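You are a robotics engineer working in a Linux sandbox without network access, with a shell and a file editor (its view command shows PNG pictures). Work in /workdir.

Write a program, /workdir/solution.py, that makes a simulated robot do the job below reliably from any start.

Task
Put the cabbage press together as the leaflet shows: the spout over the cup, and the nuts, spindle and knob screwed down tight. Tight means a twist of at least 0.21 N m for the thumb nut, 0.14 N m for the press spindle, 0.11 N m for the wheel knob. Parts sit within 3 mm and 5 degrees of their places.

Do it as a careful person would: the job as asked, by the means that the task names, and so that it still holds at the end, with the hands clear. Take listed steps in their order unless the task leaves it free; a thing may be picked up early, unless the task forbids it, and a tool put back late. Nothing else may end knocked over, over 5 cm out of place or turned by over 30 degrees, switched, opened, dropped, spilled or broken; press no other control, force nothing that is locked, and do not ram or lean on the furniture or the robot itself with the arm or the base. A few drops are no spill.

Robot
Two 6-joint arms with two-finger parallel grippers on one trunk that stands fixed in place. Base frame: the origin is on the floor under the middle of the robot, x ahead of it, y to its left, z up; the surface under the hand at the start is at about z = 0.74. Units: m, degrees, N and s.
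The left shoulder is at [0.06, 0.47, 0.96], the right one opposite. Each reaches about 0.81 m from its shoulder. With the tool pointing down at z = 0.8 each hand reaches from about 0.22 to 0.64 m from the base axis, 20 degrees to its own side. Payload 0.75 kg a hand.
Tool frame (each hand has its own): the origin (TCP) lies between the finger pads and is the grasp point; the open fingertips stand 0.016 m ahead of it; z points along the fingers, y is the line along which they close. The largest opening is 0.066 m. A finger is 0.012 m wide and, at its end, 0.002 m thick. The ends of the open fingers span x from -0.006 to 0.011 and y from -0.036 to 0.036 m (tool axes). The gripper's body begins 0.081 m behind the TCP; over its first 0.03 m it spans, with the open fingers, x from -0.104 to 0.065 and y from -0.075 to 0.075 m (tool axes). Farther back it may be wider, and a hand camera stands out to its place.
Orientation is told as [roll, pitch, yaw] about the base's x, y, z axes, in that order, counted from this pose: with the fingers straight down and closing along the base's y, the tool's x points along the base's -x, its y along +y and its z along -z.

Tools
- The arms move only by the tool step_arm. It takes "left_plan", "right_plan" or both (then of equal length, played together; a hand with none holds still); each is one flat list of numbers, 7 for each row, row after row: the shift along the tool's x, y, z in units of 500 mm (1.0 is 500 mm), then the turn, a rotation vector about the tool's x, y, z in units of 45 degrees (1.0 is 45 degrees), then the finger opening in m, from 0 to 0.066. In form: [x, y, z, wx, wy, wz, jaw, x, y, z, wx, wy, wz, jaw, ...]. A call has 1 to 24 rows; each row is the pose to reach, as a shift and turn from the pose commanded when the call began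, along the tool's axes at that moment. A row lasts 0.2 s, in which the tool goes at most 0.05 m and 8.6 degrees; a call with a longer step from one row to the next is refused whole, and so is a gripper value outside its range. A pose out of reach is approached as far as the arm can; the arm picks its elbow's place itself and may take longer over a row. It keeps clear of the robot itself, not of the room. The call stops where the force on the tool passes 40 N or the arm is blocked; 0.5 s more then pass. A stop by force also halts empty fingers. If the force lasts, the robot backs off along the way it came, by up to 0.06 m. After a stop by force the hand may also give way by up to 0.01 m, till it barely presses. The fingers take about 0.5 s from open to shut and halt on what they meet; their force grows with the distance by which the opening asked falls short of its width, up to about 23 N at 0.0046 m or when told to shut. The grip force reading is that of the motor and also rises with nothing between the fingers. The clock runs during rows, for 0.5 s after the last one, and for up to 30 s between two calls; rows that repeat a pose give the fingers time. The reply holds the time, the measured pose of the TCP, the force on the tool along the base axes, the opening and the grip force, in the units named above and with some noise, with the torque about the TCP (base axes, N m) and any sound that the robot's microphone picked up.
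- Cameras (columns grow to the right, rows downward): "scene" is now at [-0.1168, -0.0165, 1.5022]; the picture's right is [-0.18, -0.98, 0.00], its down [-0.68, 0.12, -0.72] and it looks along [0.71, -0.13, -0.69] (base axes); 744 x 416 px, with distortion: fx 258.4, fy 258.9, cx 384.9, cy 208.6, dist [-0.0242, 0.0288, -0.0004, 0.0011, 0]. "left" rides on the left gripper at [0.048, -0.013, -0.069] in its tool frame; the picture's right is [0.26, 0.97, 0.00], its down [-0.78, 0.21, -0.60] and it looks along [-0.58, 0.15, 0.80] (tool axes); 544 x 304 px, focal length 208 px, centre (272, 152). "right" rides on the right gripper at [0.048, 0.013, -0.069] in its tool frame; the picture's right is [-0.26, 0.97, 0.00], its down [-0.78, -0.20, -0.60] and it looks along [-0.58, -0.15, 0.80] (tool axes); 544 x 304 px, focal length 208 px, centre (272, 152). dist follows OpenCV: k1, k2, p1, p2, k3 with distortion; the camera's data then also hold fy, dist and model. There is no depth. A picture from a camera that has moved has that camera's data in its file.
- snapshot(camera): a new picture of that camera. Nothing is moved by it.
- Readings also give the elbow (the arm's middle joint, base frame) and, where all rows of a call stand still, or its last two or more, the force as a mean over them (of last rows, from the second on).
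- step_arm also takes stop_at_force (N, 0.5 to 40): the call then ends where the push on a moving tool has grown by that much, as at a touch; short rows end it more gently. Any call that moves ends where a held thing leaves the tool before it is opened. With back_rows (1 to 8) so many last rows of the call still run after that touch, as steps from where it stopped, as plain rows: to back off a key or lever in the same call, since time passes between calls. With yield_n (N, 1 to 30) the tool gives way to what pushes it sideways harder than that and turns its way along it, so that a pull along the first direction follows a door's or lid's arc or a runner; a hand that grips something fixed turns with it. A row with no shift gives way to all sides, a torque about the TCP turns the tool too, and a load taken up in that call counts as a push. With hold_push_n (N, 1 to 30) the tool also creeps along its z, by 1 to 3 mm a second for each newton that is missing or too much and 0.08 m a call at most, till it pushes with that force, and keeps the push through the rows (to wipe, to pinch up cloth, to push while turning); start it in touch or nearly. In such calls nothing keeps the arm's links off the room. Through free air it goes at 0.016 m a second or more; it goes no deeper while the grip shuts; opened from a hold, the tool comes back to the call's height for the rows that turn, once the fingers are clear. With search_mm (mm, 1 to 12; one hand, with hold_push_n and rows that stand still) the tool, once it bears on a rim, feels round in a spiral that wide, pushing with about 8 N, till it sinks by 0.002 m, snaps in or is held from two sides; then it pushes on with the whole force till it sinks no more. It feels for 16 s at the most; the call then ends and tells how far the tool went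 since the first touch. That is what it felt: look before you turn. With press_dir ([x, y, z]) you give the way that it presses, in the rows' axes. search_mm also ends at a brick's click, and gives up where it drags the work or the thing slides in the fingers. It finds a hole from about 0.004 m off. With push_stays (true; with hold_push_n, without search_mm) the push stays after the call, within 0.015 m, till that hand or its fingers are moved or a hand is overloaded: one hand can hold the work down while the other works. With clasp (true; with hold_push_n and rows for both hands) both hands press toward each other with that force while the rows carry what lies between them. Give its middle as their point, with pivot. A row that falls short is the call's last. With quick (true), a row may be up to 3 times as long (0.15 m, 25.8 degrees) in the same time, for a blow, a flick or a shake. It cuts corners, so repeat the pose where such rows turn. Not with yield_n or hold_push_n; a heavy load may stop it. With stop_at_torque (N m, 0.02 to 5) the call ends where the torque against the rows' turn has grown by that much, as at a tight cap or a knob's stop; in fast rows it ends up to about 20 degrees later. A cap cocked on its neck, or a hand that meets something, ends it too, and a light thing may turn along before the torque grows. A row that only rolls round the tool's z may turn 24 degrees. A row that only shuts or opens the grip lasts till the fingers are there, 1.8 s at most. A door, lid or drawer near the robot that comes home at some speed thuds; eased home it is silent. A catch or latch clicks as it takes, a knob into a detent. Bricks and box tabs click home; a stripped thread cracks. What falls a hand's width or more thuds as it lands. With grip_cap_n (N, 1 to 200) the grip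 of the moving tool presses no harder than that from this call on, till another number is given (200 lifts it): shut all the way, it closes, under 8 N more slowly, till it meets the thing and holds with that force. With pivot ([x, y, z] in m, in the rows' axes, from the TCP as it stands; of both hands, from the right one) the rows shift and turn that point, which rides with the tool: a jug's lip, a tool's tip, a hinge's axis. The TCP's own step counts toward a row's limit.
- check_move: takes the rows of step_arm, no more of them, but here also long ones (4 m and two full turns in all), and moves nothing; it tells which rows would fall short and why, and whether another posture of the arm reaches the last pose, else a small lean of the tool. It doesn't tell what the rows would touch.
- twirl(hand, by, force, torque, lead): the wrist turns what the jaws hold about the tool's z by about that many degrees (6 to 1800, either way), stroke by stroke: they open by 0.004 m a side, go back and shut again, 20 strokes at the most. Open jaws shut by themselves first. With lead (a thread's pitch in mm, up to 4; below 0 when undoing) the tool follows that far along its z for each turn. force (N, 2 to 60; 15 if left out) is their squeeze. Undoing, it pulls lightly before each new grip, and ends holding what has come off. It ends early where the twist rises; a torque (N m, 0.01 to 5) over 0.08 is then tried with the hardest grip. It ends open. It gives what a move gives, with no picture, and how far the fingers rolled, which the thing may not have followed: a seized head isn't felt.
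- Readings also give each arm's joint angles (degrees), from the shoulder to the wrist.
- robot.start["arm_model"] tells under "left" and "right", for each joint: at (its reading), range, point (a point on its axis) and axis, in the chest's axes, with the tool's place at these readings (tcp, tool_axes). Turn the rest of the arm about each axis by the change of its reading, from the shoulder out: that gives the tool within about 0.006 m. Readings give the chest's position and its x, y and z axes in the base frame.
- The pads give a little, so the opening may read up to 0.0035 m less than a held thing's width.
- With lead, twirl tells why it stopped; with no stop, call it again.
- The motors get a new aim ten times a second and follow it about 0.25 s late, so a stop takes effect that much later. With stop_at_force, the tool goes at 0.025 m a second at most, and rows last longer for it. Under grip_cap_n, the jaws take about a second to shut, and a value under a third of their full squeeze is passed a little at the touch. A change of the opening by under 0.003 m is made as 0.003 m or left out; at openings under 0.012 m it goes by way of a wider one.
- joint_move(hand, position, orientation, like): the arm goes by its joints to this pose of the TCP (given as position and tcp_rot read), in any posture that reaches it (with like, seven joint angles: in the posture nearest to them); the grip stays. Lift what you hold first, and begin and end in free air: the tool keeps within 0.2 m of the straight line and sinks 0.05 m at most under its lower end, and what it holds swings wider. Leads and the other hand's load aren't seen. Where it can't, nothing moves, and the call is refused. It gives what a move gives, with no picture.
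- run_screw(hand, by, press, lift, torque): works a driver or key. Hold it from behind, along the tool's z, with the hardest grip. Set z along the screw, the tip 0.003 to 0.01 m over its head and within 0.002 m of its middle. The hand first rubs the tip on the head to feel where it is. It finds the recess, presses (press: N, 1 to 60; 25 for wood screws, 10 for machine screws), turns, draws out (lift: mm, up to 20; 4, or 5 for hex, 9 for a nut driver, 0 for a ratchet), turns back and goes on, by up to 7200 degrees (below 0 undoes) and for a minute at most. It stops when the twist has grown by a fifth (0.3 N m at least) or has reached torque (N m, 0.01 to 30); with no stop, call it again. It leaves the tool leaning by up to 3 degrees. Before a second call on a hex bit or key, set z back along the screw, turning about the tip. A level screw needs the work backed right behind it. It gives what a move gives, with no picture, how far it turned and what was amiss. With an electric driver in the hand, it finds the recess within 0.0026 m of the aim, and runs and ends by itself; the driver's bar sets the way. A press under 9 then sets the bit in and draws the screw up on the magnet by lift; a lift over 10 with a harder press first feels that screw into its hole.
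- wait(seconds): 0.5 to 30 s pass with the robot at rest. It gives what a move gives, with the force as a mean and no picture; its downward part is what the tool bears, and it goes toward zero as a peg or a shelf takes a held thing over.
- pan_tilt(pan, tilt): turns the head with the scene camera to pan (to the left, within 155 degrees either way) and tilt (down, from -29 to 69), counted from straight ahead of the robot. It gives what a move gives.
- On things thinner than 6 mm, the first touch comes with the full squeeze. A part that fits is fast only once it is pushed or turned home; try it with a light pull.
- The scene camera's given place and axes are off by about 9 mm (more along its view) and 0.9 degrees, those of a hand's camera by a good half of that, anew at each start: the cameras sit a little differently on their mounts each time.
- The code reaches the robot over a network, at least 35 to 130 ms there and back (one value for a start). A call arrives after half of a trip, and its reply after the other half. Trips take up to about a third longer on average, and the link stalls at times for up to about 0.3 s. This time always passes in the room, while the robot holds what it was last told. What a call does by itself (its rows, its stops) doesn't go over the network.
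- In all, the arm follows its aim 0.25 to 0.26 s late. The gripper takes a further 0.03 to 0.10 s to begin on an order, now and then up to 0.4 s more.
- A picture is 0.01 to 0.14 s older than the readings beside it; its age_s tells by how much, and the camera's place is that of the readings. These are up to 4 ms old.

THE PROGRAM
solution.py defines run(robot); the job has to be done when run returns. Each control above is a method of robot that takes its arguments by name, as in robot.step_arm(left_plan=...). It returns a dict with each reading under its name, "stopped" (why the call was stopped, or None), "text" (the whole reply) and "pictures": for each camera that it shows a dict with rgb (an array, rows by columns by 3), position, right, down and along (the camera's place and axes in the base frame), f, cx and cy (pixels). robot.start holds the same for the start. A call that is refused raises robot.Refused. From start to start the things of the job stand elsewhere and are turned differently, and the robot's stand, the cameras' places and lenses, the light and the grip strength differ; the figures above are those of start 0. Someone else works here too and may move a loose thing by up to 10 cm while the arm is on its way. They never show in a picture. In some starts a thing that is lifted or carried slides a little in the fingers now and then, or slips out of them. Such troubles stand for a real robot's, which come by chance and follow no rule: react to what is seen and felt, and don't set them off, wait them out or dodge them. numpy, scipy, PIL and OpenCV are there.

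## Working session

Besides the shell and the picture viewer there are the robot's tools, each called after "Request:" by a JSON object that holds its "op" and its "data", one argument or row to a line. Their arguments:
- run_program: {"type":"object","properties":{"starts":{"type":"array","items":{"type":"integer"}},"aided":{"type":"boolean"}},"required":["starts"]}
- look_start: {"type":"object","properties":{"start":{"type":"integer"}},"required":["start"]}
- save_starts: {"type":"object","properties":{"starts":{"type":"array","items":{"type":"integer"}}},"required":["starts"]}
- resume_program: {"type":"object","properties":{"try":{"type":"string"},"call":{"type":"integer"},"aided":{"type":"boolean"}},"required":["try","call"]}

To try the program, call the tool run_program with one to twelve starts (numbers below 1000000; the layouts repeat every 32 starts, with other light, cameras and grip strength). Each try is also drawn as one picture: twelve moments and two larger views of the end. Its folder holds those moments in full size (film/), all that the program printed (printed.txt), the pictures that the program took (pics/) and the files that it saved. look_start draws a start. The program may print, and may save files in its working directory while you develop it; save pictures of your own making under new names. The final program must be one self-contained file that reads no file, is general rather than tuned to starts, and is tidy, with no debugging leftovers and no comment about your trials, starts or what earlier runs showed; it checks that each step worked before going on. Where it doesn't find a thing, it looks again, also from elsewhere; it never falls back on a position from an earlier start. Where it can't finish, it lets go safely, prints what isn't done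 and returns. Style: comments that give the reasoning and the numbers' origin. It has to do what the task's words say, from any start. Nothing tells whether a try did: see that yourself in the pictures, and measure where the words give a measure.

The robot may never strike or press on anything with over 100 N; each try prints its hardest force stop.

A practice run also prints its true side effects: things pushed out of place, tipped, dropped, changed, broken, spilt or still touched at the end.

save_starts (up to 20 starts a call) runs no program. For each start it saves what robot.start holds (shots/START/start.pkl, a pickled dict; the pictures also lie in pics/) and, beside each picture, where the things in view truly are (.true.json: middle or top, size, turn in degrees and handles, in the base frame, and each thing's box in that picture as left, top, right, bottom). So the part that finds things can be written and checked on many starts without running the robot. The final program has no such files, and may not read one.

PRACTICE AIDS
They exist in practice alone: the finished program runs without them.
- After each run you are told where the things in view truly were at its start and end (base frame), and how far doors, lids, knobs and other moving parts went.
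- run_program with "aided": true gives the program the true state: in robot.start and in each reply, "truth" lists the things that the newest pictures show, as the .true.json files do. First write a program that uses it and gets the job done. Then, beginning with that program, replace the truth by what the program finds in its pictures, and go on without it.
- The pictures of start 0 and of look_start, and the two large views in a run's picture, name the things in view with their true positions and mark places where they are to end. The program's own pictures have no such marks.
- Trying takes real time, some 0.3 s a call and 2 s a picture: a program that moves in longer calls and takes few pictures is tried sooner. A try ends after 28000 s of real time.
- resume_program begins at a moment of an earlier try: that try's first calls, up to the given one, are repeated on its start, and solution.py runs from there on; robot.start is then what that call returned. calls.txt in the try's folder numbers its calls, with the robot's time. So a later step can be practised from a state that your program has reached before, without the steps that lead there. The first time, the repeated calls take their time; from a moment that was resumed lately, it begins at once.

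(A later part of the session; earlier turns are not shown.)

```bash
cd /workdir; cat src/i_eyes.py src/k_screws.py src/n_job.py
```

```text
from h_arms import *

# ----------------------------------------------------------------------------
# Looking.
# ----------------------------------------------------------------------------


def white_balance(rgb):
    """Gains that make the table grey; it is the commonest bright colour."""
    colours = rgb[::2, ::2].reshape(-1, 3) / 255
    light = colours.mean(1)
    bright = colours[(light > np.percentile(light, 55)) & (light < 0.96)]
    off = np.linalg.norm(tint_of(bright) - np.median(tint_of(bright), 0), axis=1)
    table = np.median(bright[off <= np.median(off)], 0)
    return table.mean() / table


class Eyes:
    def __init__(self, arms):
        self.arms, self.world, self.balance = arms, arms.world, {}

    def picture(self, camera):
        reply = self.arms.robot.snapshot(camera=camera)
        shot = reply['pictures'][camera]
        note_picture(self.world, camera, reply)  #dev
        if camera not in self.balance:
            self.balance[camera] = white_balance(shot['rgb'])
        return Picture(shot, self.balance[camera])

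    def weigh(self, camera, picture, name):
        """Fit a part's rivals, too, and go over to the pose that the pictures so far favour."""
        world, T = self.world, self.world.at(name)
        if not world.rivals[name]:
            return
        ways, fits = [(np.eye(4), 0.0)] + world.rivals[name], []
        for way in (T @ S for S, _ in ways):
            swing = passed_on(pose(middle_of(name, way)), way)
            slack = doubt(np.array([2.5, 2.5, 1]), np.array([5, 5, 5] if name == 'spindle' else [1, 1, 8]))
            fits.append(Fit(world, camera + ' camera', picture, name, Guess(swing @ slack @ swing.T, step_between(T, way))).run())
        if all(fit.count for fit in fits):
            scores = np.array([lead + fit.evidence() for (_, lead), fit in zip(ways, fits)])
            best = scores.argmax()
            note('        WAYS', name, [(round(lean_of(f.result()) / DEG), round(float(f.quality), 2), round(float(s - scores[best]))) for f, s in zip(fits, scores)], 'SWITCH' * int(best > 0))  #dev
            world.rivals[name] = [(ways[k][0], scores[k] - scores[best]) for k in np.argsort(-scores)[1:] if scores[k] > scores[best] - 30]
            if best:
                world.recast(name, fits[best].result())

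    def best_fit(self, camera, picture, name):
        """A part may have slid in the fingers or been pushed, so other guesses are tried, too. They must fit clearly better."""
        world, fit = self.world, Fit(self.world, camera + ' camera', picture, name).run()
        if name not in HANDS and world.parents[name] != 'base' and (fit.quality < GOOD_FIT + 0.15 or world.parents[name]):
            others = [Fit(world, camera + ' camera', picture, name, guess).run() for guess in world.guesses(name)]
            wide = max(others, key=lambda other: other.quality * (other.count > 0.7 * fit.count) - 3 * size(other.guess.step))
            if wide.quality > max(1.15 * fit.quality + 0.03, GOOD_FIT) and wide.count > max(0.7 * fit.count, 30):
                note_fit(fit, False)  #dev
                return wide
        return fit

    def fit(self, camera, picture, name):
        """Fit one thing to a picture, and take the fit in if it is good. Its count is 0 if the thing is out of sight."""
        if camera in HANDS and name not in HANDS:
            self.weigh(camera, picture, name)
        fit, stuff = self.best_fit(camera, picture, name), self.world.solids(name)[0][0].stuff
        if fit.fails() and stuff in TINT and picture.glare.any():
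            note_fit(fit, False); note('        PAINTED')  #dev
            fit = max(fit, self.best_fit(camera, picture.painted(stuff), name), key=lambda other: other.quality)
        note_fit(fit, fit.holds())  #dev
        if fit.holds():
            fit.absorb()
        return fit

    def look(self, camera, *names):
        """Take a picture and fit the named things; returns those that were found."""
        picture = self.picture(camera)
        return [name for name in names if self.fit(camera, picture, name).holds()]

    def look_at_press(self, camera, *names):
        """The same for the press as far as it stands, and the named things."""
        built = [name for name in self.world.parts() if self.world.parents[name] == 'base' and name not in names]
        return self.look(camera, 'base', *built[::-1], *names)

    def sees(self, hand, T, point):
        """Whether nothing but the thing at the point itself lies on the line of sight from that tool pose."""
        eye = (T @ self.world.poses[hand + ' camera'])[:3, 3]
        balls = np.c_[np.linspace(eye, point + 0.045 * unit(eye - point), 25), np.zeros(25)]
        other = arm_cloud(OTHER[hand], self.world.posture(OTHER[hand]), self.world.opening[OTHER[hand]])
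        return Room(self.world, hand, other=other, floor=False).gaps(balls) > 2 * MM

    def face(self, hand, point, far, slant, heading=None):
        """Bring a hand's camera to where it sees a point. False if there is no such place."""
        room = Room(self.world, hand, other=self.arms.cloud(OTHER[hand]))
        for T in viewpoints(self.world, hand, point, far, slant, heading)[:400]:
            if room.around(T, self.arms.jaw[hand], self.arms.load(hand)) > 0.025 and self.sees(hand, T, point):
                self.arms.travel(hand, T)
                return True
        return False

    def spun(self, camera, picture, name, T):
        """A round part's pose with the yaw at which its spout or spokes show best."""
        def support(T):
            solids, first = self.world.solids(name, T), DETAIL[name]
            edges = Edges(picture, self.world.at(camera + ' camera'), solids[first:], solids[:first], 2)
            return edges.support(edges.at, 1) * len(edges) / (len(edges) + 8) if len(edges) else 0
        return max((T @ pose(axes=about(2, yaw * DEG)) for yaw in np.arange(0, 360 if name == 'pan' else 120, 2)), key=support)

    def find_mouth(self, hand):
        """Measure the pan's yaw from the front. The spout's flanks mirror the room, but its mouth is a black spot in a bright ring."""
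        world, T = self.world, self.world.at('pan')
        if not self.face(hand, carry(T, MOUTH), 0.15, 55 * DEG, yaw_of(T) + np.pi):
            return False
        picture = self.picture(hand)
        if not [self.fit(hand, picture, name) for name in ('base', 'cup', 'pan')][-1].holds():
            return False
        yaws, lifts = (a.ravel() for a in np.meshgrid(np.arange(-30, 30.1, 0.25) * DEG, (-MM, 0, MM)))
        trials, ring = world.at('pan') @ pose(np.outer(lifts, EZ), about(2, yaws)), about(0, np.arange(0, 360, 30) * DEG) @ EY
        spots = np.c_[MOUTH + np.vstack([2 * MM * ring, 4.5 * MM * ring]), np.zeros(24)]
        pixels = picture.pixels(moved(inverse(world.at(hand + ' camera')) @ trials, spots)[..., :3])
        light = np.log(picture.sample(pixels).mean(-1) + 0.06)
        contrast = np.percentile(light[:, 12:], 30, axis=1) - light[:, :12].mean(1)
        note('   MOUTH', round(yaws[contrast.argmax()] / DEG, 1), 'contrast', round(contrast.max(), 2), 'second', round(contrast[np.abs(yaws - yaws[contrast.argmax()]) > 5 * DEG].max(), 2), 'from', (carry(inverse(T), world.at(hand + ' camera')[:3, 3]) - MOUTH).round(2))  #dev
        if contrast.max() < 0.45:        # the mouth has 0.7 and more
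            return False
        world.loosen('pan', doubt(0, 30 * EZ))
        world.assume('pan', hand + ' camera', trials[contrast.argmax()], np.eye(6)[5], [0.5 * DEG])
        return True
from j_skills import *

# ----------------------------------------------------------------------------
# Screwing down, by strokes of the wrist's roll with the fingers upright on the part's axis.
# ----------------------------------------------------------------------------

# Pitch and length of each thread in mm, from the parts' descent, and the task's twist in N m.
Thread = namedtuple('Thread', 'pitch length tight')
THREADS = dict(nut=Thread(1.25, 7, 0.21), spindle=Thread(6, 30, 0.14), knob=Thread(1.25, 7.5, 0.11))
STROKE = 158 * DEG                       # to either side of the roll's middle
SEATED = 4 * MM                          # a screw that is seen this near to its thread's end may be at it
LOADED = 0.07                            # a twist above this, in N m, is more than the reading's scatter


def upright(hand, point, roll=0.0):
    """The pose with the fingers straight down at a point and the wrist's roll at that angle."""
    return pose(point, aimed(heading_to(hand, point), 0, roll))


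def rolled(T, angle, pitch=0.0):
    """The rows that roll the tool from a pose, 23.5 degrees at a time, and follow a thread."""
    count = int(np.ceil(abs(angle) / (23.5 * DEG)))
    return [T @ pose(EZ * pitch * MM * part / (2 * np.pi), about(2, part)) for part in angle * np.arange(1, count + 1) / count]


class Screwing:
    """One part being screwed down by one hand."""

    def __init__(self, arms, eyes, name):
        self.arms, self.eyes, self.world, self.name = arms, eyes, arms.world, name
        self.thread, self.hold = THREADS[kind_of(name)], HOLDS[kind_of(name)][0]
        self.seat = pose((SEATS[name].place - self.thread.length * EZ) * MM)
        self.hand = min(HANDS, key=lambda hand: range_to(hand, self.world.at(name)[:3, 3]))
        self.width = self.hold.width * MM
        self.frictions = [0.14]          # what the roll reads while it turns freely, in N m
        self.wary = 0                    # short steps still to be made after a stop by torque
        self.best, self.slips = 0, 0     # the highest twist at the thread's end; how often the fingers slipped there

    def twist(self):
        return self.arms.reading[self.hand + '_moment'][2] - np.median(self.frictions)

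    def roll(self):
        return self.world.joints[self.hand][5]

    def to_go(self):
        return (self.world.at(self.name) - self.world.at('base') @ self.seat)[2, 3]

    def grip_pose(self):
        """Over the thread's axis, with the wrist wound back and the fingertips clear of what the part comes down on."""
        place = (self.world.at('base') @ self.seat)[:3, 3] + EZ * max(self.to_go() + (self.hold.height + self.hold.ahead) * MM, 21 * MM)
        return upright(self.hand, place, self.world.offsets[self.hand][5] - STROKE)

    def turn_by(self, angle, press, **options):
        """Roll the wrist; True if the rising twist stopped it."""
        arms, hand, before = self.arms, self.hand, self.roll()
        start = arms.aim[hand] @ pose(press * EZ)
        stopped = arms.play({hand: [start] * (press > 0) + rolled(start, angle, self.thread.pitch)}, **options)
        note('   ROLL', round(angle / DEG), 'at', round(self.roll() / DEG), 'M', arms.reading[hand + '_moment'][2], round(self.twist(), 2), (stopped or '')[:60])  #dev
        if stopped and 'torque' not in stopped and not (self.best > LOADED and 'left the tool' in stopped):
            raise Trouble(f'turning the {self.name}: {stopped}')
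        sunk = (self.roll() - before) / (2 * np.pi) * self.thread.pitch
        self.world.loosen(self.name, doubt(np.array([0, 0, 0.4 * sunk]), 0), -sunk * MM * np.eye(6)[2])
        return bool(stopped)

    def stroke(self):
        """Grip and turn as far as the wrist goes, or till the twist suffices or the fingers slip."""
        arms, world, hand = self.arms, self.world, self.hand
        wanted = 1.6 * self.thread.tight + 0.06      # friction grows with the load, and the reading scatters
        arms.settle(hand, self.grip_pose(), across=1.5 * MM, upward=2 * MM, tries=3)
        arms.grip(hand, 0)
        if abs(world.opening[hand] - self.width) > 4 * MM:
            raise Trouble(f'the grip on the {self.name} is {world.opening[hand] / MM:.0f} mm wide')
        press, twist, loaded = 2 * MM, 0, []     # a slight push keeps the part on its thread
        while self.roll() < STROKE - 2 * DEG and self.best < wanted:
            # A stop by torque may fail to come, and fingers that slip for long walk off the part. So the last
            # millimetres go in short steps, as do those after such a stop, with a reading at rest after each.
            free, room = (self.to_go() / MM - 1.5) / self.thread.pitch * 2 * np.pi, STROKE - self.roll()
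            easy = twist < LOADED and self.best < 2 * LOADED
            if not loaded:
                place = world.at(hand)[:2, 3]
            if free > 30 * DEG and easy and self.wary <= 0:
                self.wary, press = 3 * self.turn_by(min(free, room), press, stop_at_torque=0.05), 0
                if self.wary:
                    continue
            else:
                step = 20 if easy and self.wary < 3 else np.clip((wanted - twist) / 0.02, 3, 8)
                self.turn_by(min(step * DEG, room), press)
                self.wary, press = self.wary - 1, 0
            twist = self.twist()
            if abs(twist) < LOADED and self.best < 2 * LOADED:
                self.frictions.append(arms.reading[hand + '_moment'][2])
            self.best = max(self.best, twist) if self.to_go() < SEATED else 0
            loaded = loaded + [twist] if twist > LOADED or max(loaded, default=0) > 2 * LOADED else []
            walked = size(world.at(hand)[:2, 3] - place) > 3 * MM or world.opening[hand] < self.width - 4 * MM
            if loaded and (walked or len(loaded) >= 10 or twist < max(loaded) - 0.12):
                self.slips += self.best > 2 * LOADED
                return

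    def tight(self):
        """Fingers that slip give no more; then the twist counts with less of a margin, after three slips with none."""
        margin = (0.12, 0.06, 0.04, -0.04)[min(self.slips, 3)]
        return self.best >= self.thread.tight + margin and self.to_go() < SEATED

    def run(self):
        arms, world, hand = self.arms, self.world, self.hand
        arms.travel(OTHER[hand], PARK[OTHER[hand]])          # the camera's bracket sweeps a wide circle
        arms.jaw[hand] = self.width + 17 * MM
        arms.travel(hand, shifted(self.grip_pose(), 0.03 * EZ))
        for _ in range(int(self.thread.length / self.thread.pitch * np.pi / STROKE) + 7):
            self.eyes.look(hand, 'base', 'beam', self.name)
            self.stroke()
            note('   LEFT', self.name, round(self.to_go() / MM, 1), 'best', round(self.best, 2), 'slips', self.slips); truth_of(kind_of(self.name))  #dev
            arms.grip(hand, self.width + 17 * MM)
            arms.regain_aim(hand)
            if self.tight():
                break
            back = -STROKE - self.roll()
            over = arms.straight(hand, self.grip_pose() @ pose(axes=about(2, -back)), 0.02)
            if arms.play({hand: over + rolled(over[-1], back)}):
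                raise Trouble(f'the {hand} wrist was stopped while it wound back')
        arms.glide(hand, shifted(world.at(hand), 0.04 * EZ), free=True)
        if not self.tight():
            raise Trouble(f'the {self.name} did not get tight')
        if self.best < self.thread.tight:
            print(f'The fingers slip on the {self.name} at about {self.best:.2f} N m; it may not be quite tight.')
from m_search import *

# ----------------------------------------------------------------------------
# The job.
# ----------------------------------------------------------------------------

WATCHED = ('sleeve', 'beam', 'spindle')  # the hand that holds these cannot see their guides well
TURNED = dict(dict.fromkeys(THREADS, Screwing), pan=Aiming)
PATIENCE, MOST_STEPS = 4, 70             # troubles in a row, and steps in all, before the job is given up


class Job:
    def __init__(self, robot):
        self.robot, self.world = robot, World(robot.start)
        self.arms = Arms(robot, self.world)
        self.eyes = Eyes(self.arms)
        self.search, self.bench = Search(self.arms, self.eyes), None
        self.todo, self.loose = list(SEATS), None        # loose: a part that is on but has yet to be turned home
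        self.troubles, self.shaken = 0, False

    def seated(self, name):
        """Whether a part sits on its seat within what the task allows, but for the turn that is still to come."""
        T, seat = inverse(self.world.at('base')) @ self.world.at(name), SEATS[name]
        off, length = T[:3, 3] / MM - seat.place, THREADS.get(kind_of(name), Thread(0, 0, 0)).length
        turned = min(abs(wrap(yaw_of(T) - yaw * DEG)) for yaw in seat.yaws) if seat.yaws else 0
        note('   SEATED?', name, off.round(1), round(lean_of(T) / DEG, 1), round(turned / DEG, 1))  #dev
        return size(off[:2]) < 2.7 and -3 - length < off[2] < 3 and lean_of(T) < 4.5 * DEG and turned < 20 * DEG

    def inspect(self, name, cameras=()):
        """Whether the part is seen to sit right: by the cameras as they stand, else from two more sides."""
        seen = [name in self.eyes.look_at_press(camera, name) for camera in cameras]
        for hand in sorted(HANDS, key=lambda hand: range_to(hand, self.world.at(name)[:3, 3])):
            if any(seen) and self.seated(name):
                break
            if self.eyes.face(hand, middle_of(name, self.world.at(name)), 0.2, 35 * DEG):
                seen.append(name in self.eyes.look_at_press(hand, name))
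        truth_of(kind_of(name))  #dev
        if not any(seen):
            self.world.drop(name)
        return any(seen) and self.seated(name)

    def accept(self, name):
        """The part is in: from now on it goes with the press."""
        world = self.world
        world.attach(name, 'base')
        seat = pose(carry(world.at('base'), np.multiply(SEATS[name].place, MM)), about(2, yaw_of(world.at(name))))
        ways = [0, 1, 3, 4] + [2] * (kind_of(name) not in THREADS)
        world.assume(name, 'base', seat, np.eye(6)[ways], np.array([0.7 * MM, 0.7 * MM, 0.5 * MM, 0.5 * DEG, 0.5 * DEG])[ways])
        self.todo.remove(name)
        self.loose, self.troubles = name if kind_of(name) in TURNED else None, 0

    def rise(self, name):
        """How far a part must go straight up to come free."""
        T = inverse(self.world.at('base')) @ self.world.at(name)
        on_guide = size(T[:2, 3] / MM - SEATS[name].place[:2]) < 15
        return max(LIFT, on_guide * ((SEATS[name].place[2] + SEATS[name].entry) * MM + HOVER - T[2, 3]))

    def slide(self, goal, ways):
        before = self.world.at('base')
        try:
            Sliding(self.arms, self.eyes, goal, ways).run()
        finally:
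            if size((self.world.at('base') - before)[:2, 3]) > 0.02:         # part of the way is progress, too
                self.troubles = 0

    def put(self, carrying):
        carrying.build_in(watched=kind_of(carrying.name) in WATCHED or self.troubles > 0)
        if not self.inspect(carrying.name, carrying.cameras):
            raise Trouble(f'the {carrying.name} does not sit right')
        self.accept(carrying.name)

    def act(self, action):
        what, name, how, spots = action
        note('ACTION', what, name, (how.hand, round(how.cost, 1), how.goal[:3, 3], 'tilt', round(np.degrees(np.arccos(-(how.goal @ how.grip)[2, 2])))) if what != 'slide' else how[0][:3, 3], 't', S['t'])  #dev
        if what == 'slide':
            return self.slide(*how)
        carrying = Carrying(self.arms, self.eyes, name, how.hand)
        try:
            carrying.take(how, self.rise(name))
            if what == 'relay':
                self.bench.relays[name] += 1
                carrying.lay_down(spots)
            else:
                self.put(carrying)
        except Trouble:
            self.world.mishaps[how.hand].append(self.world.at(how.hand))
            raise

    def away(self):
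        return size((self.world.at('base') - self.bench.home)[:2, 3]) > NEAR_HOME + 5 * MM

    def clear_hand(self, hand):
        """Lay down what the hand holds; else open it and draw it back."""
        world, arms, name = self.world, self.arms, self.world.held(hand)
        arms.relax(hand)
        if name:
            carrying, bases = Carrying(arms, self.eyes, name, hand), [world.at('base'), self.bench.home]
            if world.at(name)[2, 3] < TABLE + 0.22:
                carrying.check(arms.glide(hand, shifted(world.at(hand), self.rise(name) * EZ)), 'lifting')
            self.eyes.look(hand, name)
            # If it cannot be set down as it should rest, it goes down as it hangs.
            balls, T = arms.cloud(hand), world.at(name)
            hanging = pose((T[2, 3] - (balls[:, 2] - balls[:, 3]).min() + TABLE + PRESS + 1 * MM) * EZ, T[:3, :3])
            stops = [self.bench.aside_stop(name, bases, rest) for rest in [*restings(name, T), hanging]]
            carrying.lay_down(next((stop for stop in stops if best_goal(stop, hand) is not None), stops[-1]))
        elif world.at(hand)[2, 3] < PARK[hand][2, 3] - 0.05:
            if arms.jaw[hand] == 0:
                arms.grip(hand, world.opening[hand] + AIR)
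            arms.glide(hand, backed_off(world.at(hand), 0.06))

    def regroup(self):
        """After a trouble: free the hands and see how things lie."""
        for hand in sorted(HANDS, key=lambda hand: bool(self.world.held(hand))):
            self.clear_hand(hand)
        if self.bench:
            self.search.update()
        if self.loose and not self.inspect(self.loose):
            self.world.attach(self.loose, None)
            self.todo, self.loose = [self.loose] + self.todo, None
            self.search.update()
        for name in self.todo[:2] if self.bench else ():         # one that slipped over its guide may have gone home by itself
            if self.seated(name) and self.inspect(name):
                self.accept(name)
        self.shaken = False

    def survey(self):
        self.bench, self.troubles = Bench(self.world, self.search.survey()), 0

    def build(self):
        if self.loose:
            TURNED[kind_of(self.loose)](self.arms, self.eyes, self.loose).run()
            self.world.attach(self.loose, 'base')
            self.loose, self.troubles = None, 0
            return
        action = self.bench.next_action(self.todo)
        if action is None:
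            raise Trouble(f'no way was found to put the {self.todo[0]} in')
        self.act(action)

    def take_back(self):
        action = self.bench.way_home(self.todo)
        if action is None:
            raise Trouble('no way was found to slide the press back')
        self.act(action)

    def attempt(self, step):
        try:
            step()
        except (Trouble, self.robot.Refused) as trouble:
            print(f'Trouble: {trouble}.')
            note('TROUBLE', trouble); truth_of('')  #dev
            self.troubles, self.shaken = self.troubles + 1, True

    def persist(self, step, needed):
        """Repeat a step while it is needed."""
        for _ in range(MOST_STEPS):
            if self.troubles > PATIENCE or not (self.shaken or needed()):
                break
            checkpoint(self, f'{self.todo[:1]} {self.loose}')  #dev
            self.attempt(self.regroup if self.shaken else step)

    def astray(self):
        """A last look from both sides: the parts of the press that should show there and do not."""
        missed = {name: 0 for name in ['base', *SEATS] if name not in self.todo}
        for hand in HANDS:
            if self.eyes.face(hand, self.world.at('base')[:3, 3] + 0.1 * EZ, 0.28, 50 * DEG):
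                picture = self.eyes.picture(hand)
                for name in missed:
                    missed[name] += self.eyes.fit(hand, picture, name).fails()
        return [name for name in missed if missed[name] == 2]

    def finish(self):
        if self.bench and not self.shaken:
            for name in self.astray():
                print(f'Not done: the {name} is no longer seen in its place.')
        truth_of('')  #dev
        for hand in HANDS:
            self.arms.travel(hand, PARK[hand])

    def run(self):
        self.persist(self.survey, lambda: self.bench is None)
        if self.bench:
            self.persist(self.build, lambda: self.todo or self.loose)
            self.troubles = min(self.troubles, PATIENCE - 1)     # a half-built press is taken back as well
            self.persist(self.take_back, self.away)
        self.attempt(self.finish)
        undone = [f'the {self.loose} is not turned home'] * bool(self.loose) + [f'the {name} is not in' for name in self.todo]
        if self.bench and self.away():
            undone.append('the press is not back in its place')
        print('Not done: ' + '; '.join(undone) + '.' if undone else 'All parts are in and screwed down.')
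        note('END', undone, 't', S['t'])  #dev


def run(robot):
    Job(robot).run()
```

```bash
cd /workdir; cat src/g3_bench.py; cat dev/haul3.py; cat dev/ed.py
```

```text
from g2_plans import *

# ----------------------------------------------------------------------------
# Where the press stands while it is built. A nut can be spun only with the fingers upright, and no arm
# reaches far like that. So the press is slid toward the robot, and back to its place at the end;
# parts that lie in its way are laid aside first.
# ----------------------------------------------------------------------------

# In the leaflet's order: where a part's foot comes to rest, in mm from the pedestal's foot; the yaws that
# it may have there, in degrees (None: any); how many mm above that it meets its guide; and how far from
# a shoulder, in m, the hand can still put it there. A screw comes to rest on the start of its thread.
Seat = namedtuple('Seat', 'place yaws entry reach')
SEATS = {'cup': Seat((-77.5, 0, 13.8), None, 4.5, 0.71), 'pan': Seat((0, 0, 40), (180,), 6, 0.72),
         'basket': Seat((0, 0, 50), None, 5, 0.72), 'plunger': Seat((0, 0, 55), None, 57, 0.67),
         'sleeve right': Seat((0, -ROD_Y, 14), None, 153, 0.705), 'sleeve left': Seat((0, ROD_Y, 14), None, 153, 0.705),
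         'beam': Seat((0, 0, 135), (90, -90), 32, 0.68),
         'nut left': Seat((0, ROD_Y, 158), None, 9, 0.70), 'nut right': Seat((0, -ROD_Y, 158), None, 9, 0.70),
         'spindle': Seat((0, 0, 151), None, 0, 0.70), 'wheel': Seat((0, 0, 176), None, 26, 0.68),
         'knob': Seat((0, 0, 198.5), None, 4, 0.70)}
HOVER = 0.025                            # a part arrives this far over its guide
UPRIGHT_REACH = dict(nut=0.563, spindle=0.563, knob=0.552)       # by the arm's lengths, less 1 cm
POST_REACH = 0.77                        # for the nearly level hand that holds a rod
POST_OPENING = 0.036
# The prices of sliding the press once, and of laying a part aside: more where it may tip, roll or swing.
SLIDE = 1.0
RELAY = dict(dict.fromkeys(HOLDS, 1.8), nut=1.2, knob=1.2, beam=2.5, spindle=2.0, sleeve=8.0, board=np.inf, leaflet=np.inf)
Action = namedtuple('Action', 'what name how spots', defaults=[None])
NEAR_HOME = 0.03                         # the task allows 5 cm


def first_of(options):
    return next((option for option in options if option), None)


def seats(name, base):
    seat = SEATS[name]
    return base @ np.array([pose(np.multiply(seat.place, MM), about(2, yaw * DEG)) for yaw in seat.yaws or range(0, 360, 15)])


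def seat_stop(world, name, others=None):
    others = others or standing_parts(world, name)
    return Stop(world, name, seats(name, others['base']), SEATS[name].entry * MM + HOVER, others=others)


def loose_parts(world):
    return [name for name in standing_parts(world, 'base') if world.parents[name] is None]


def post_of(hand, base):
    return carry(base, np.array([0, ROD_Y * MM if hand == 'left' else -ROD_Y * MM, 0]))


def off_plate(points):
    """How far points, given in the base's frame, lie beside its plate; below 0 they are over it."""
    plate = SHAPES['base'][0]
    out = np.maximum(plate.low[:2] - points[..., :2], points[..., :2] - plate.high[:2])
    return np.linalg.norm(np.maximum(out, 0), axis=-1) + np.minimum(out.max(-1), 0)


def restings(name, T):
    """The poses over the origin in which a part that now has pose T may be laid on the table, the better first.

    A long part that lies stays so; a squat one that is upside down is righted by way of its side.
    """
    kind = kind_of(name)
    if kind not in ON_SIDE or lean_of(T) < 20 * DEG:
        return [standing(0, 0)]
    return [standing(0, 0)] * (kind in SQUAT and bool(lean_of(T) < 130 * DEG)) + [lying(kind, ON_SIDE[kind])]


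class Bench:
    """The part of the table that the kit lies on; front is the x of the table's near edge."""

    def __init__(self, world, front):
        self.world, self.home, self.relays = world, world.at('base'), dict.fromkeys(SEATS, 0)
        self.barred, self.stuck, self.unfit = [], set(), []        # places, parts and (part, place) that proved no good
        kit = np.vstack([self.skin(name) for name in standing_parts(world, 'leaflet')])
        self.low, self.high = np.array([front, kit[:, 1].min()]), kit[:, :2].max(0)

    def skin(self, name):
        return moved(self.world.at(name), SKIN[kind_of(name)])[:, :3]

    def places(self):
        """Where the pedestal might stand, with the plate all on the table; the first is where it does."""
        xs = np.arange(self.low[0] + 0.118, self.home[0, 3] + NEAR_HOME, 0.01)
        grid = np.array([(x, y, TABLE) for x in xs for y in np.arange(-0.16, 0.2, 0.01)])
        held = np.all([range_to(hand, grid + post_of(hand, self.home) - self.home[:3, 3]) < POST_REACH for hand in HANDS], 0)
        for place in [self.world.at('base')[:3, 3], *self.barred]:
            held &= np.linalg.norm(grid - place, axis=1) > 0.016
        return np.vstack([self.world.at('base')[:3, 3], grid[held]])

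    def in_way(self, name, places, margin=0.014):
        """Whether the plate comes too near to a part on its way to each of the places."""
        base, skin = self.world.at('base'), self.skin(name)
        outline = carry(inverse(base), np.c_[cv2.convexHull(skin[:, :2].astype(np.float32))[:, 0]] @ np.eye(2, 3))
        outline = np.vstack([np.linspace(a, b, 6) for a, b in zip(outline, np.roll(outline, 1, 0))])
        shifts = (places - base[:3, 3]) @ base[:3, :3]
        gap = np.min([off_plate(outline - share * shifts[:, None]).min(1) for share in np.linspace(0.1, 1, 7)], 0)
        return gap < min(margin, off_plate(outline).min() - 2 * MM)

    def efforts(self, name, places):
        """The price of building a part in with the press at each place: from where it lies, and once laid aside."""
        points, reach = places + self.home[:3, :3] @ np.multiply(SEATS[name].place, MM), SEATS[name].reach
        slack = np.where(np.arange(len(places)) == 0, 0.008, 0)        # the press ends a little off the place aimed at
        far = np.array([range_to(hand, points) for hand in HANDS]) - slack
        price = np.where(far < reach, 1.8 * np.clip(1 - (reach - far) / 0.1, 0, 1) ** 3, np.inf)
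        if kind_of(name) in UPRIGHT_REACH:
            price = price + np.where(far.min(0) < UPRIGHT_REACH[kind_of(name)], 0, np.inf)
        for place in (place for part, place in self.unfit if part == name):
            price[:, np.linalg.norm(places - place, axis=1) < 0.03 - slack] = np.inf
        ranges = np.array([range_to(hand, self.world.at(name)[:3, 3]) for hand in HANDS])
        beyond = ranges > max(0.72, ranges.min())        # such a hand gets the part only by way of the other one
        return (price + RELAY[kind_of(name)] * beyond[:, None]).min(0), price.min(0)

    def plan(self, names):
        """The cheapest places for the press while these parts go in, one for each: (price, places).

        A state of the search is the place and the set of parts laid aside so far.
        """
        places, loose = self.places(), loose_parts(self.world)
        hits = np.array([self.in_way(name, places) for name in loose])
        blockers = [frozenset(name for name, hit in zip(loose, column) if hit) for column in hits.T]
        states = {(0, frozenset()): (0.0, [])}
        for k, name in enumerate(names):
            direct, relayed = self.efforts(name, places)
            cheapest = {aside: (price, way) for (_, aside), (price, way) in sorted(states.items(), key=lambda s: -s[1][0])}
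            options = list(states.items())
            for aside, (price, way) in cheapest.items():
                for p in np.flatnonzero(np.isfinite(relayed[1:])) + 1:
                    more = blockers[p].difference(names[:k], aside)
                    toll = SLIDE + 2 * size(places[p] - places[way[-1] if way else 0]) + sum(RELAY[kind_of(n)] for n in more)
                    if more & self.stuck:                # later on there may be room for it
                        toll += 3 if way else np.inf
                    options.append(((p, aside | more), (price + toll, way)))
            states = {}
            for (p, aside), (price, way) in options:
                price += (relayed if name in aside else direct)[p]
                if price < states.get((p, aside), (np.inf,))[0]:
                    states[p, aside] = price, way + [p]
        away = np.linalg.norm(places - self.home[:3, 3], axis=1) > NEAR_HOME
        price, way = min(((price + SLIDE * away[p], way) for (p, _), (price, way) in states.items()), default=(np.inf, []))
        return price, [None if p == 0 else pose(places[p], self.home[:3, :3]) for p in way]

    def hold(self, hand, goal):
        """How a hand holds its rod, low down, while the press slides to a goal: its poses, and the loose parts in its way."""
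        world, start = self.world, self.world.at('base')
        path = np.linspace(post_of(hand, start), post_of(hand, goal), 5)
        aside, tilt, height = (a.reshape(-1, 1) for a in np.meshgrid(
            np.arange(-40, 41, 10) * DEG, np.arange(45, 86, 5) * DEG, np.arange(50, 91, 10) * MM))
        axes = aimed(heading_to(hand, path) + aside, tilt)
        T = pose(path + height[..., None] * EZ - 2 * MM * axes[..., 2], axes)
        T = np.concatenate([T[:, :1] @ pose(-BACK_OFF * EZ), T, T[:, -1:] @ pose(-BACK_OFF * EZ)], 1)
        cost = 0.3 * strain(hand, T).max(1) + ((height[:, 0] - 0.05) / 0.04) ** 2        # a high grip would tip the press
        cost += 1.5 * (1 - (axes[:, 2, :, 1] @ unit(path[-1] - path[0])) ** 2)          # pulled along the pads, a rod may slip out
        parts = standing_parts(world)
        press = Room(world, hand, {name: parts.pop(name) for name in list(parts) if 'base' in (name, world.parents[name])})
        best = np.inf, None, []
        for k in np.argsort(cost):
            if cost[k] >= best[0]:
                break
            balls = arm_cloud(hand, joints_for(hand, T[k])[0], POST_OPENING)
            gap = press.gaps(balls - np.c_[path[[0, 0, 1, 2, 3, 4, 4]] - path[0], np.zeros(7)][:, None]).min()
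            if gap > 3 * MM:
                near = [name for name in parts if Room(world, hand, {name: parts[name]}, floor=False).gaps(balls).min() < 8 * MM]
                price = cost[k] + np.exp(-gap / (4 * MM)) + sum(np.inf if name in self.stuck else RELAY[kind_of(name)] for name in near)
                best = min(best, (price, T[k, 1:-1], near), key=lambda option: option[0])
        return best[1:]

    def aside_stop(self, name, bases, rest):
        """The free spots for a part, clear of the plate wherever it is going to stand; rest is its pose at the origin."""
        world, kind, here = self.world, kind_of(name), self.world.at(name)
        middle = middle_of(name, rest) * [1, 1, 0]
        first, near = self.low + 0.045, np.arange(-0.06, 0.061, 0.015)        # the middle stays well inside the table's edges
        spots = [(x, y) for x in np.arange(first[0], self.high[0], 0.03) for y in np.arange(first[1], self.high[1], 0.03)]
        spots += [spot for spot in carry(here, MIDDLE[kind])[:2] + [(x, y) for x in near for y in near] if (spot > first).all()]
        poses = np.array([pose((*spot, 0), about(2, yaw_of(here) + turn * DEG)) @ shifted(rest, -middle)
                          for spot in spots for turn in range(0, 360, 30)])
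        balls = moved(poses, SKIN[kind][::1 + len(SKIN[kind]) // 60])
        gap = np.minimum(Room(world, None, standing_parts(world, name), floor=False).gaps(balls), balls[..., 0].min(1) - self.low[0])
        gap = np.minimum(gap, 0.02 + (self.high - balls[..., :2]).min((1, 2)))
        for a, b in zip(bases, bases[1:]):
            for share in np.linspace(0, 1, 5):
                gap = np.minimum(gap, off_plate(carry(inverse(nudged(a, share * step_between(a, b))), balls[..., :3])).min(1) - 5 * MM)
        prices = 1.5 * np.linalg.norm(poses[:, :2, 3] - here[:2, 3], axis=1) + 3 * np.exp(-gap / 0.012)
        return Stop(world, name, poses[gap > 0.016], prices=prices[gap > 0.016])

    def foreseen(self, name, later):
        """The other parts' poses when this one's turn comes; later tells where the press stands for each, in order."""
        world, base, others = self.world, later[name], standing_parts(self.world, name)
        others.update({other: base @ world.poses[other] for other in others if world.parents[other] == 'base'}, base=base)
        others.update({other: seats(other, base)[0] for other in list(later)[:list(later).index(name)]})
        return others

    def hemmed_in(self, name, later, gone=None):
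        """Whether no hand will get at the part when its turn comes, even with another one gone."""
        others = {other: T for other, T in self.foreseen(name, later).items() if other != gone}
        stop = Stop(self.world, name, self.world.at(name), others=others)
        return best_move(stop, stop) is None

    def covers(self, name):
        """Whether the part lies on another one, which would lift it along."""
        room = Room(self.world, None, {name: self.world.at(name)}, floor=False)
        return any(room.gaps(moved(shifted(self.world.at(other), height * EZ), SKIN[kind_of(other)] * [1, 1, 1, 0])) < -1 * MM
                   for other in loose_parts(self.world) if other != name and other in SEATS for height in (0.008, 0.015, 0.022))

    def relay(self, name, later, needed, via=(), desperate=False):
        """The action that lays a part aside where it can be taken up well for its seat, or None.

        Unless the relay is needed for that, any free spot does in the end. The press may first go via other poses.
        """
        bases = [self.world.at('base'), *via, *islice(later.values(), list(later).index(name) + 1)]
        stops = (self.aside_stop(name, bases, rest) for rest in restings(name, self.world.at(name)) if self.relays[name] < 5)
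        return first_of(self.relay_to(spots, self.foreseen(name, later), needed, desperate) for spots in stops if len(spots.poses))

    def relay_to(self, spots, others, needed, desperate):
        world, name = self.world, spots.name
        grips, seat, onward = GRIPS[kind_of(name)], seat_stop(world, name, others), np.inf
        for hand in HANDS:
            second = seat.strains(hand, grips.poses) + grips.prices
            usable = np.flatnonzero(np.isfinite(second.min(0)) & (grips.prices < MAKESHIFT))
            second = [second[:, j].min() + seat.crowding(hand, second[:, j].argmin(), grips.poses[j], grips.widths[j]) for j in usable]
            onward = np.minimum(onward, (spots.strains(hand, grips.poses[usable]) + second).min(1, initial=np.inf))
        spots.prices += onward if needed else np.minimum(onward, 8)
        source, options, prices = Stop(world, name, world.at(name)), [], spots.prices.copy()
        for _ in range(6):
            move = best_move(source, spots, desperate)
            if move is None:
                break
            after = best_move(Stop(world, name, move.goal, others=others), seat)
            options.append((min(after.cost if after else np.inf, 2 * MAKESHIFT), move))
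            if options[-1][0] < MAKESHIFT:
                break
            spots.prices[np.linalg.norm(spots.poses[:, :3, 3] - move.goal[:3, 3], axis=1) < 0.04] = np.inf
        cost, move = min(options, key=lambda option: option[0], default=(np.inf, None))
        if move is None or needed and cost >= 2 * MAKESHIFT:
            return None
        spots.prices = prices + 3 * (spots.poses != move.goal).any((1, 2))        # the others are for a part that shifts in the hand
        return Action('relay', name, move, spots)

    def toward(self, goal, later):
        """The next action in sliding the press to a goal, or None if that proves no good."""
        here = self.world.at('base')
        way = step_between(here, goal)
        for share in (1, 0.6, 0.35) if size(way[:3]) > 0.1 else (1,):        # one grip may not serve for a long way
            stage = nudged(here, share * way)
            holds = {hand: self.hold(hand, stage) for hand in HANDS}
            held = all(poses is not None for poses, _ in holds.values())
            if held:
                break
        blockers = [name for name in loose_parts(self.world) if self.in_way(name, goal[None, :3, 3])[0]]
        blockers += [name for _, near in holds.values() for name in near]
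        if not held or set(blockers) - set(later):
            self.barred.append(goal[:3, 3])
            return None
        if not blockers:
            return Action('slide', 'base', (stage, {hand: poses for hand, (poses, _) in holds.items()}))
        action = first_of(self.relay(name, later, False, [goal]) for name in blockers)
        if action is None:
            self.stuck.update(blockers)
        return action

    def detour(self, name, later):
        """The next action in sliding the press to where it leaves a hand room to take a part, or None."""
        places, tried = self.places()[1:], []
        prices = 2 * np.linalg.norm(places - self.world.at('base')[:3, 3], axis=1)
        prices += sum(np.where(self.in_way(other, places), RELAY[kind_of(other)], 0) for other in loose_parts(self.world))
        for place in places[np.argsort(prices)[:np.isfinite(prices).sum()]]:
            if all(size(place - other) > 0.03 for other in [self.world.at('base')[:3, 3], *tried]):
                tried.append(place)
                goal = pose(place, self.home[:3, :3])
                action = None if self.hemmed_in(name, {name: goal}) else self.toward(goal, later)
                if action:
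                    return action
        return None

    def make_room(self, name, later):
        """The action that takes away a neighbour which keeps the hands from a part, or None."""
        near = [other for other in later if other != name and size((self.world.at(other) - self.world.at(name))[:2, 3]) < 0.22]
        return first_of(self.relay(other, later, False) for other in near if not self.hemmed_in(name, later, other))

    def rescue(self, later):
        """The action that gets a part out of a bad place while it can still be done, or None."""
        places = np.array([base[:3, 3] for base in later.values()])
        for k, name in enumerate(later):
            action = kind_of(name) in ON_SIDE and self.covers(name) and self.relay(name, later, False)
            if not action and not self.in_way(name, places[:k + 1]).any() and self.hemmed_in(name, later):
                action = self.relay(name, later, True)
                if not action and k == 0:
                    action = self.make_room(name, later) or self.detour(name, later) or self.relay(name, later, False, desperate=True)
            if action:
                return action
        return None

    def refusals(self, name):
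        return sum(part == name for part, _ in self.unfit)

    def put(self, name, later):
        """The action that puts a part in, or first lays it where it is easier to take; else None."""
        move = best_move(Stop(self.world, name, self.world.at(name)), seat_stop(self.world, name))
        awkward = move is None or move.cost > MAKESHIFT and not self.relays[name]
        if kind_of(name) == 'sleeve' and lean_of(self.world.at(name)) < 20 * DEG:        # off its peg it topples easily
            awkward = move is None and self.refusals(name) >= 2
        return awkward and self.relay(name, later, True) or move and Action('put', name, move)

    def choose_twin(self, name):
        """A fallen part fits several poses alike; take it to lie in the one from which it is moved on most easily."""
        world, T = self.world, self.world.at(name)
        if kind_of(name) == 'sleeve' and lean_of(T) > 20 * DEG:
            twins, target = [T, end_for_end(T, MIDDLE['sleeve'][2])], seat_stop(world, name)
        elif kind_of(name) in SQUAT and lean_of(T) > 130 * DEG:
            twins = T @ pose(axes=about(2, np.arange(0, 180, 30) * DEG))
            target = self.aside_stop(name, [world.at('base')] * 2, *restings(name, T))
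        else:
            return
        moves = [best_move(Stop(world, name, twin), target) if len(target.poses) else None for twin in twins]
        world.recast(name, twins[np.argmin([move.cost if move else np.inf for move in moves])])

    def next_action(self, names):
        """What to do next so that these parts get into the press: a slide, a relay or the putting in of the first."""
        here, self.barred, self.stuck = self.world.at('base'), [], set()
        for name in names:
            self.choose_twin(name)
        swapped = [{'nut left': 'nut right', 'nut right': 'nut left'}.get(name, name) for name in names]
        orders = [names, swapped] if {*names} == {*swapped} else [names]
        for _ in range(20):
            (_, way), order = min(((self.plan(order), order) for order in orders), key=lambda option: option[0][0])
            if not way:
                break
            name, later = order[0], {name: here if T is None else T for name, T in zip(order, way)}
            action = self.rescue(later) or (self.put(name, later) if way[0] is None else self.toward(way[0], later))
            if action:
                return action
            if way[0] is None:
                if self.refusals(name) >= 3:
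                    break
                self.unfit.append((name, here[:3, 3]))
        return None

    def way_home(self, names):
        """The next action in taking the press back, as near as it can go, if need be round a corner; these parts are still loose."""
        here, self.stuck = self.world.at('base'), set()
        away = here[:3, 3] - self.home[:3, 3]
        offsets = [short * about(2, aside * DEG) @ unit(away) for aside in (0, 50, -50, 100, -100) for short in (0.01, 0.02, NEAR_HOME)]
        offsets += [corner for corner in (away * EX, away * EY) if size(away - corner) > 0.02]
        return first_of(self.toward(shifted(self.home, offset), dict.fromkeys(names, here)) for offset in offsets)
"""For each haul stretch: force on each hand from the arms' bend, joint errors, and whether the next one was blocked."""
import sys,glob,re; sys.path[:0]=['/workdir/dev','/workdir/src']
from rec import *
from h_arms import *
for d in sys.argv[1:]:
    d=glob.glob(f'/workdir/runs/{d}')[0]
    f=open(d+'/lag.pkl','rb'); L={}
    while True:
        try: r=pickle.load(f); L[r[0]]=r
        except EOFError: break
    lines=open(d+'/log.txt').read().split('\n'); print(d)
    for k,l in enumerate(lines):
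        if l.startswith('ACTION'): act=l
        if 'SLID' in l:
            n=int(re.search(r'#(\d+)',lines[k-1]).group(1)); _,hs,q,held,stop,F,aim=L[n]
            if l.split()[1]=='1': print(' ',act)
            if stop: print('    STOP',lines[k-1].split('STOP')[1][:70]); continue
            s=''
            for h in hs:
                e=joints_for(h,aim[h])[0]-q[h]; g=sag(h,q[h],0); J=jacobian(h,q[h])
                w=np.linalg.solve(J.T,(e-g)/SOFTNESS)
                s+=f' {h[0]} e={np.round((e)/DEG,1)} f={w[:3].round(0)} F={-np.round(F[h])}'
            print('   ',l.split()[1],s, l[l.index('['):])
def edit(p,*pairs):
    s=open(p).read()
    for a,b in pairs:
        assert s.count(a)==1,(p,a,s.count(a)); s=s.replace(a,b)
    open(p,'w').write(s)
def between(p,a,b,new):
    s=open(p).read(); i=s.index(a); j=s.index(b,i) if b else len(s); open(p,'w').write(s[:i]+new+s[j:])
```

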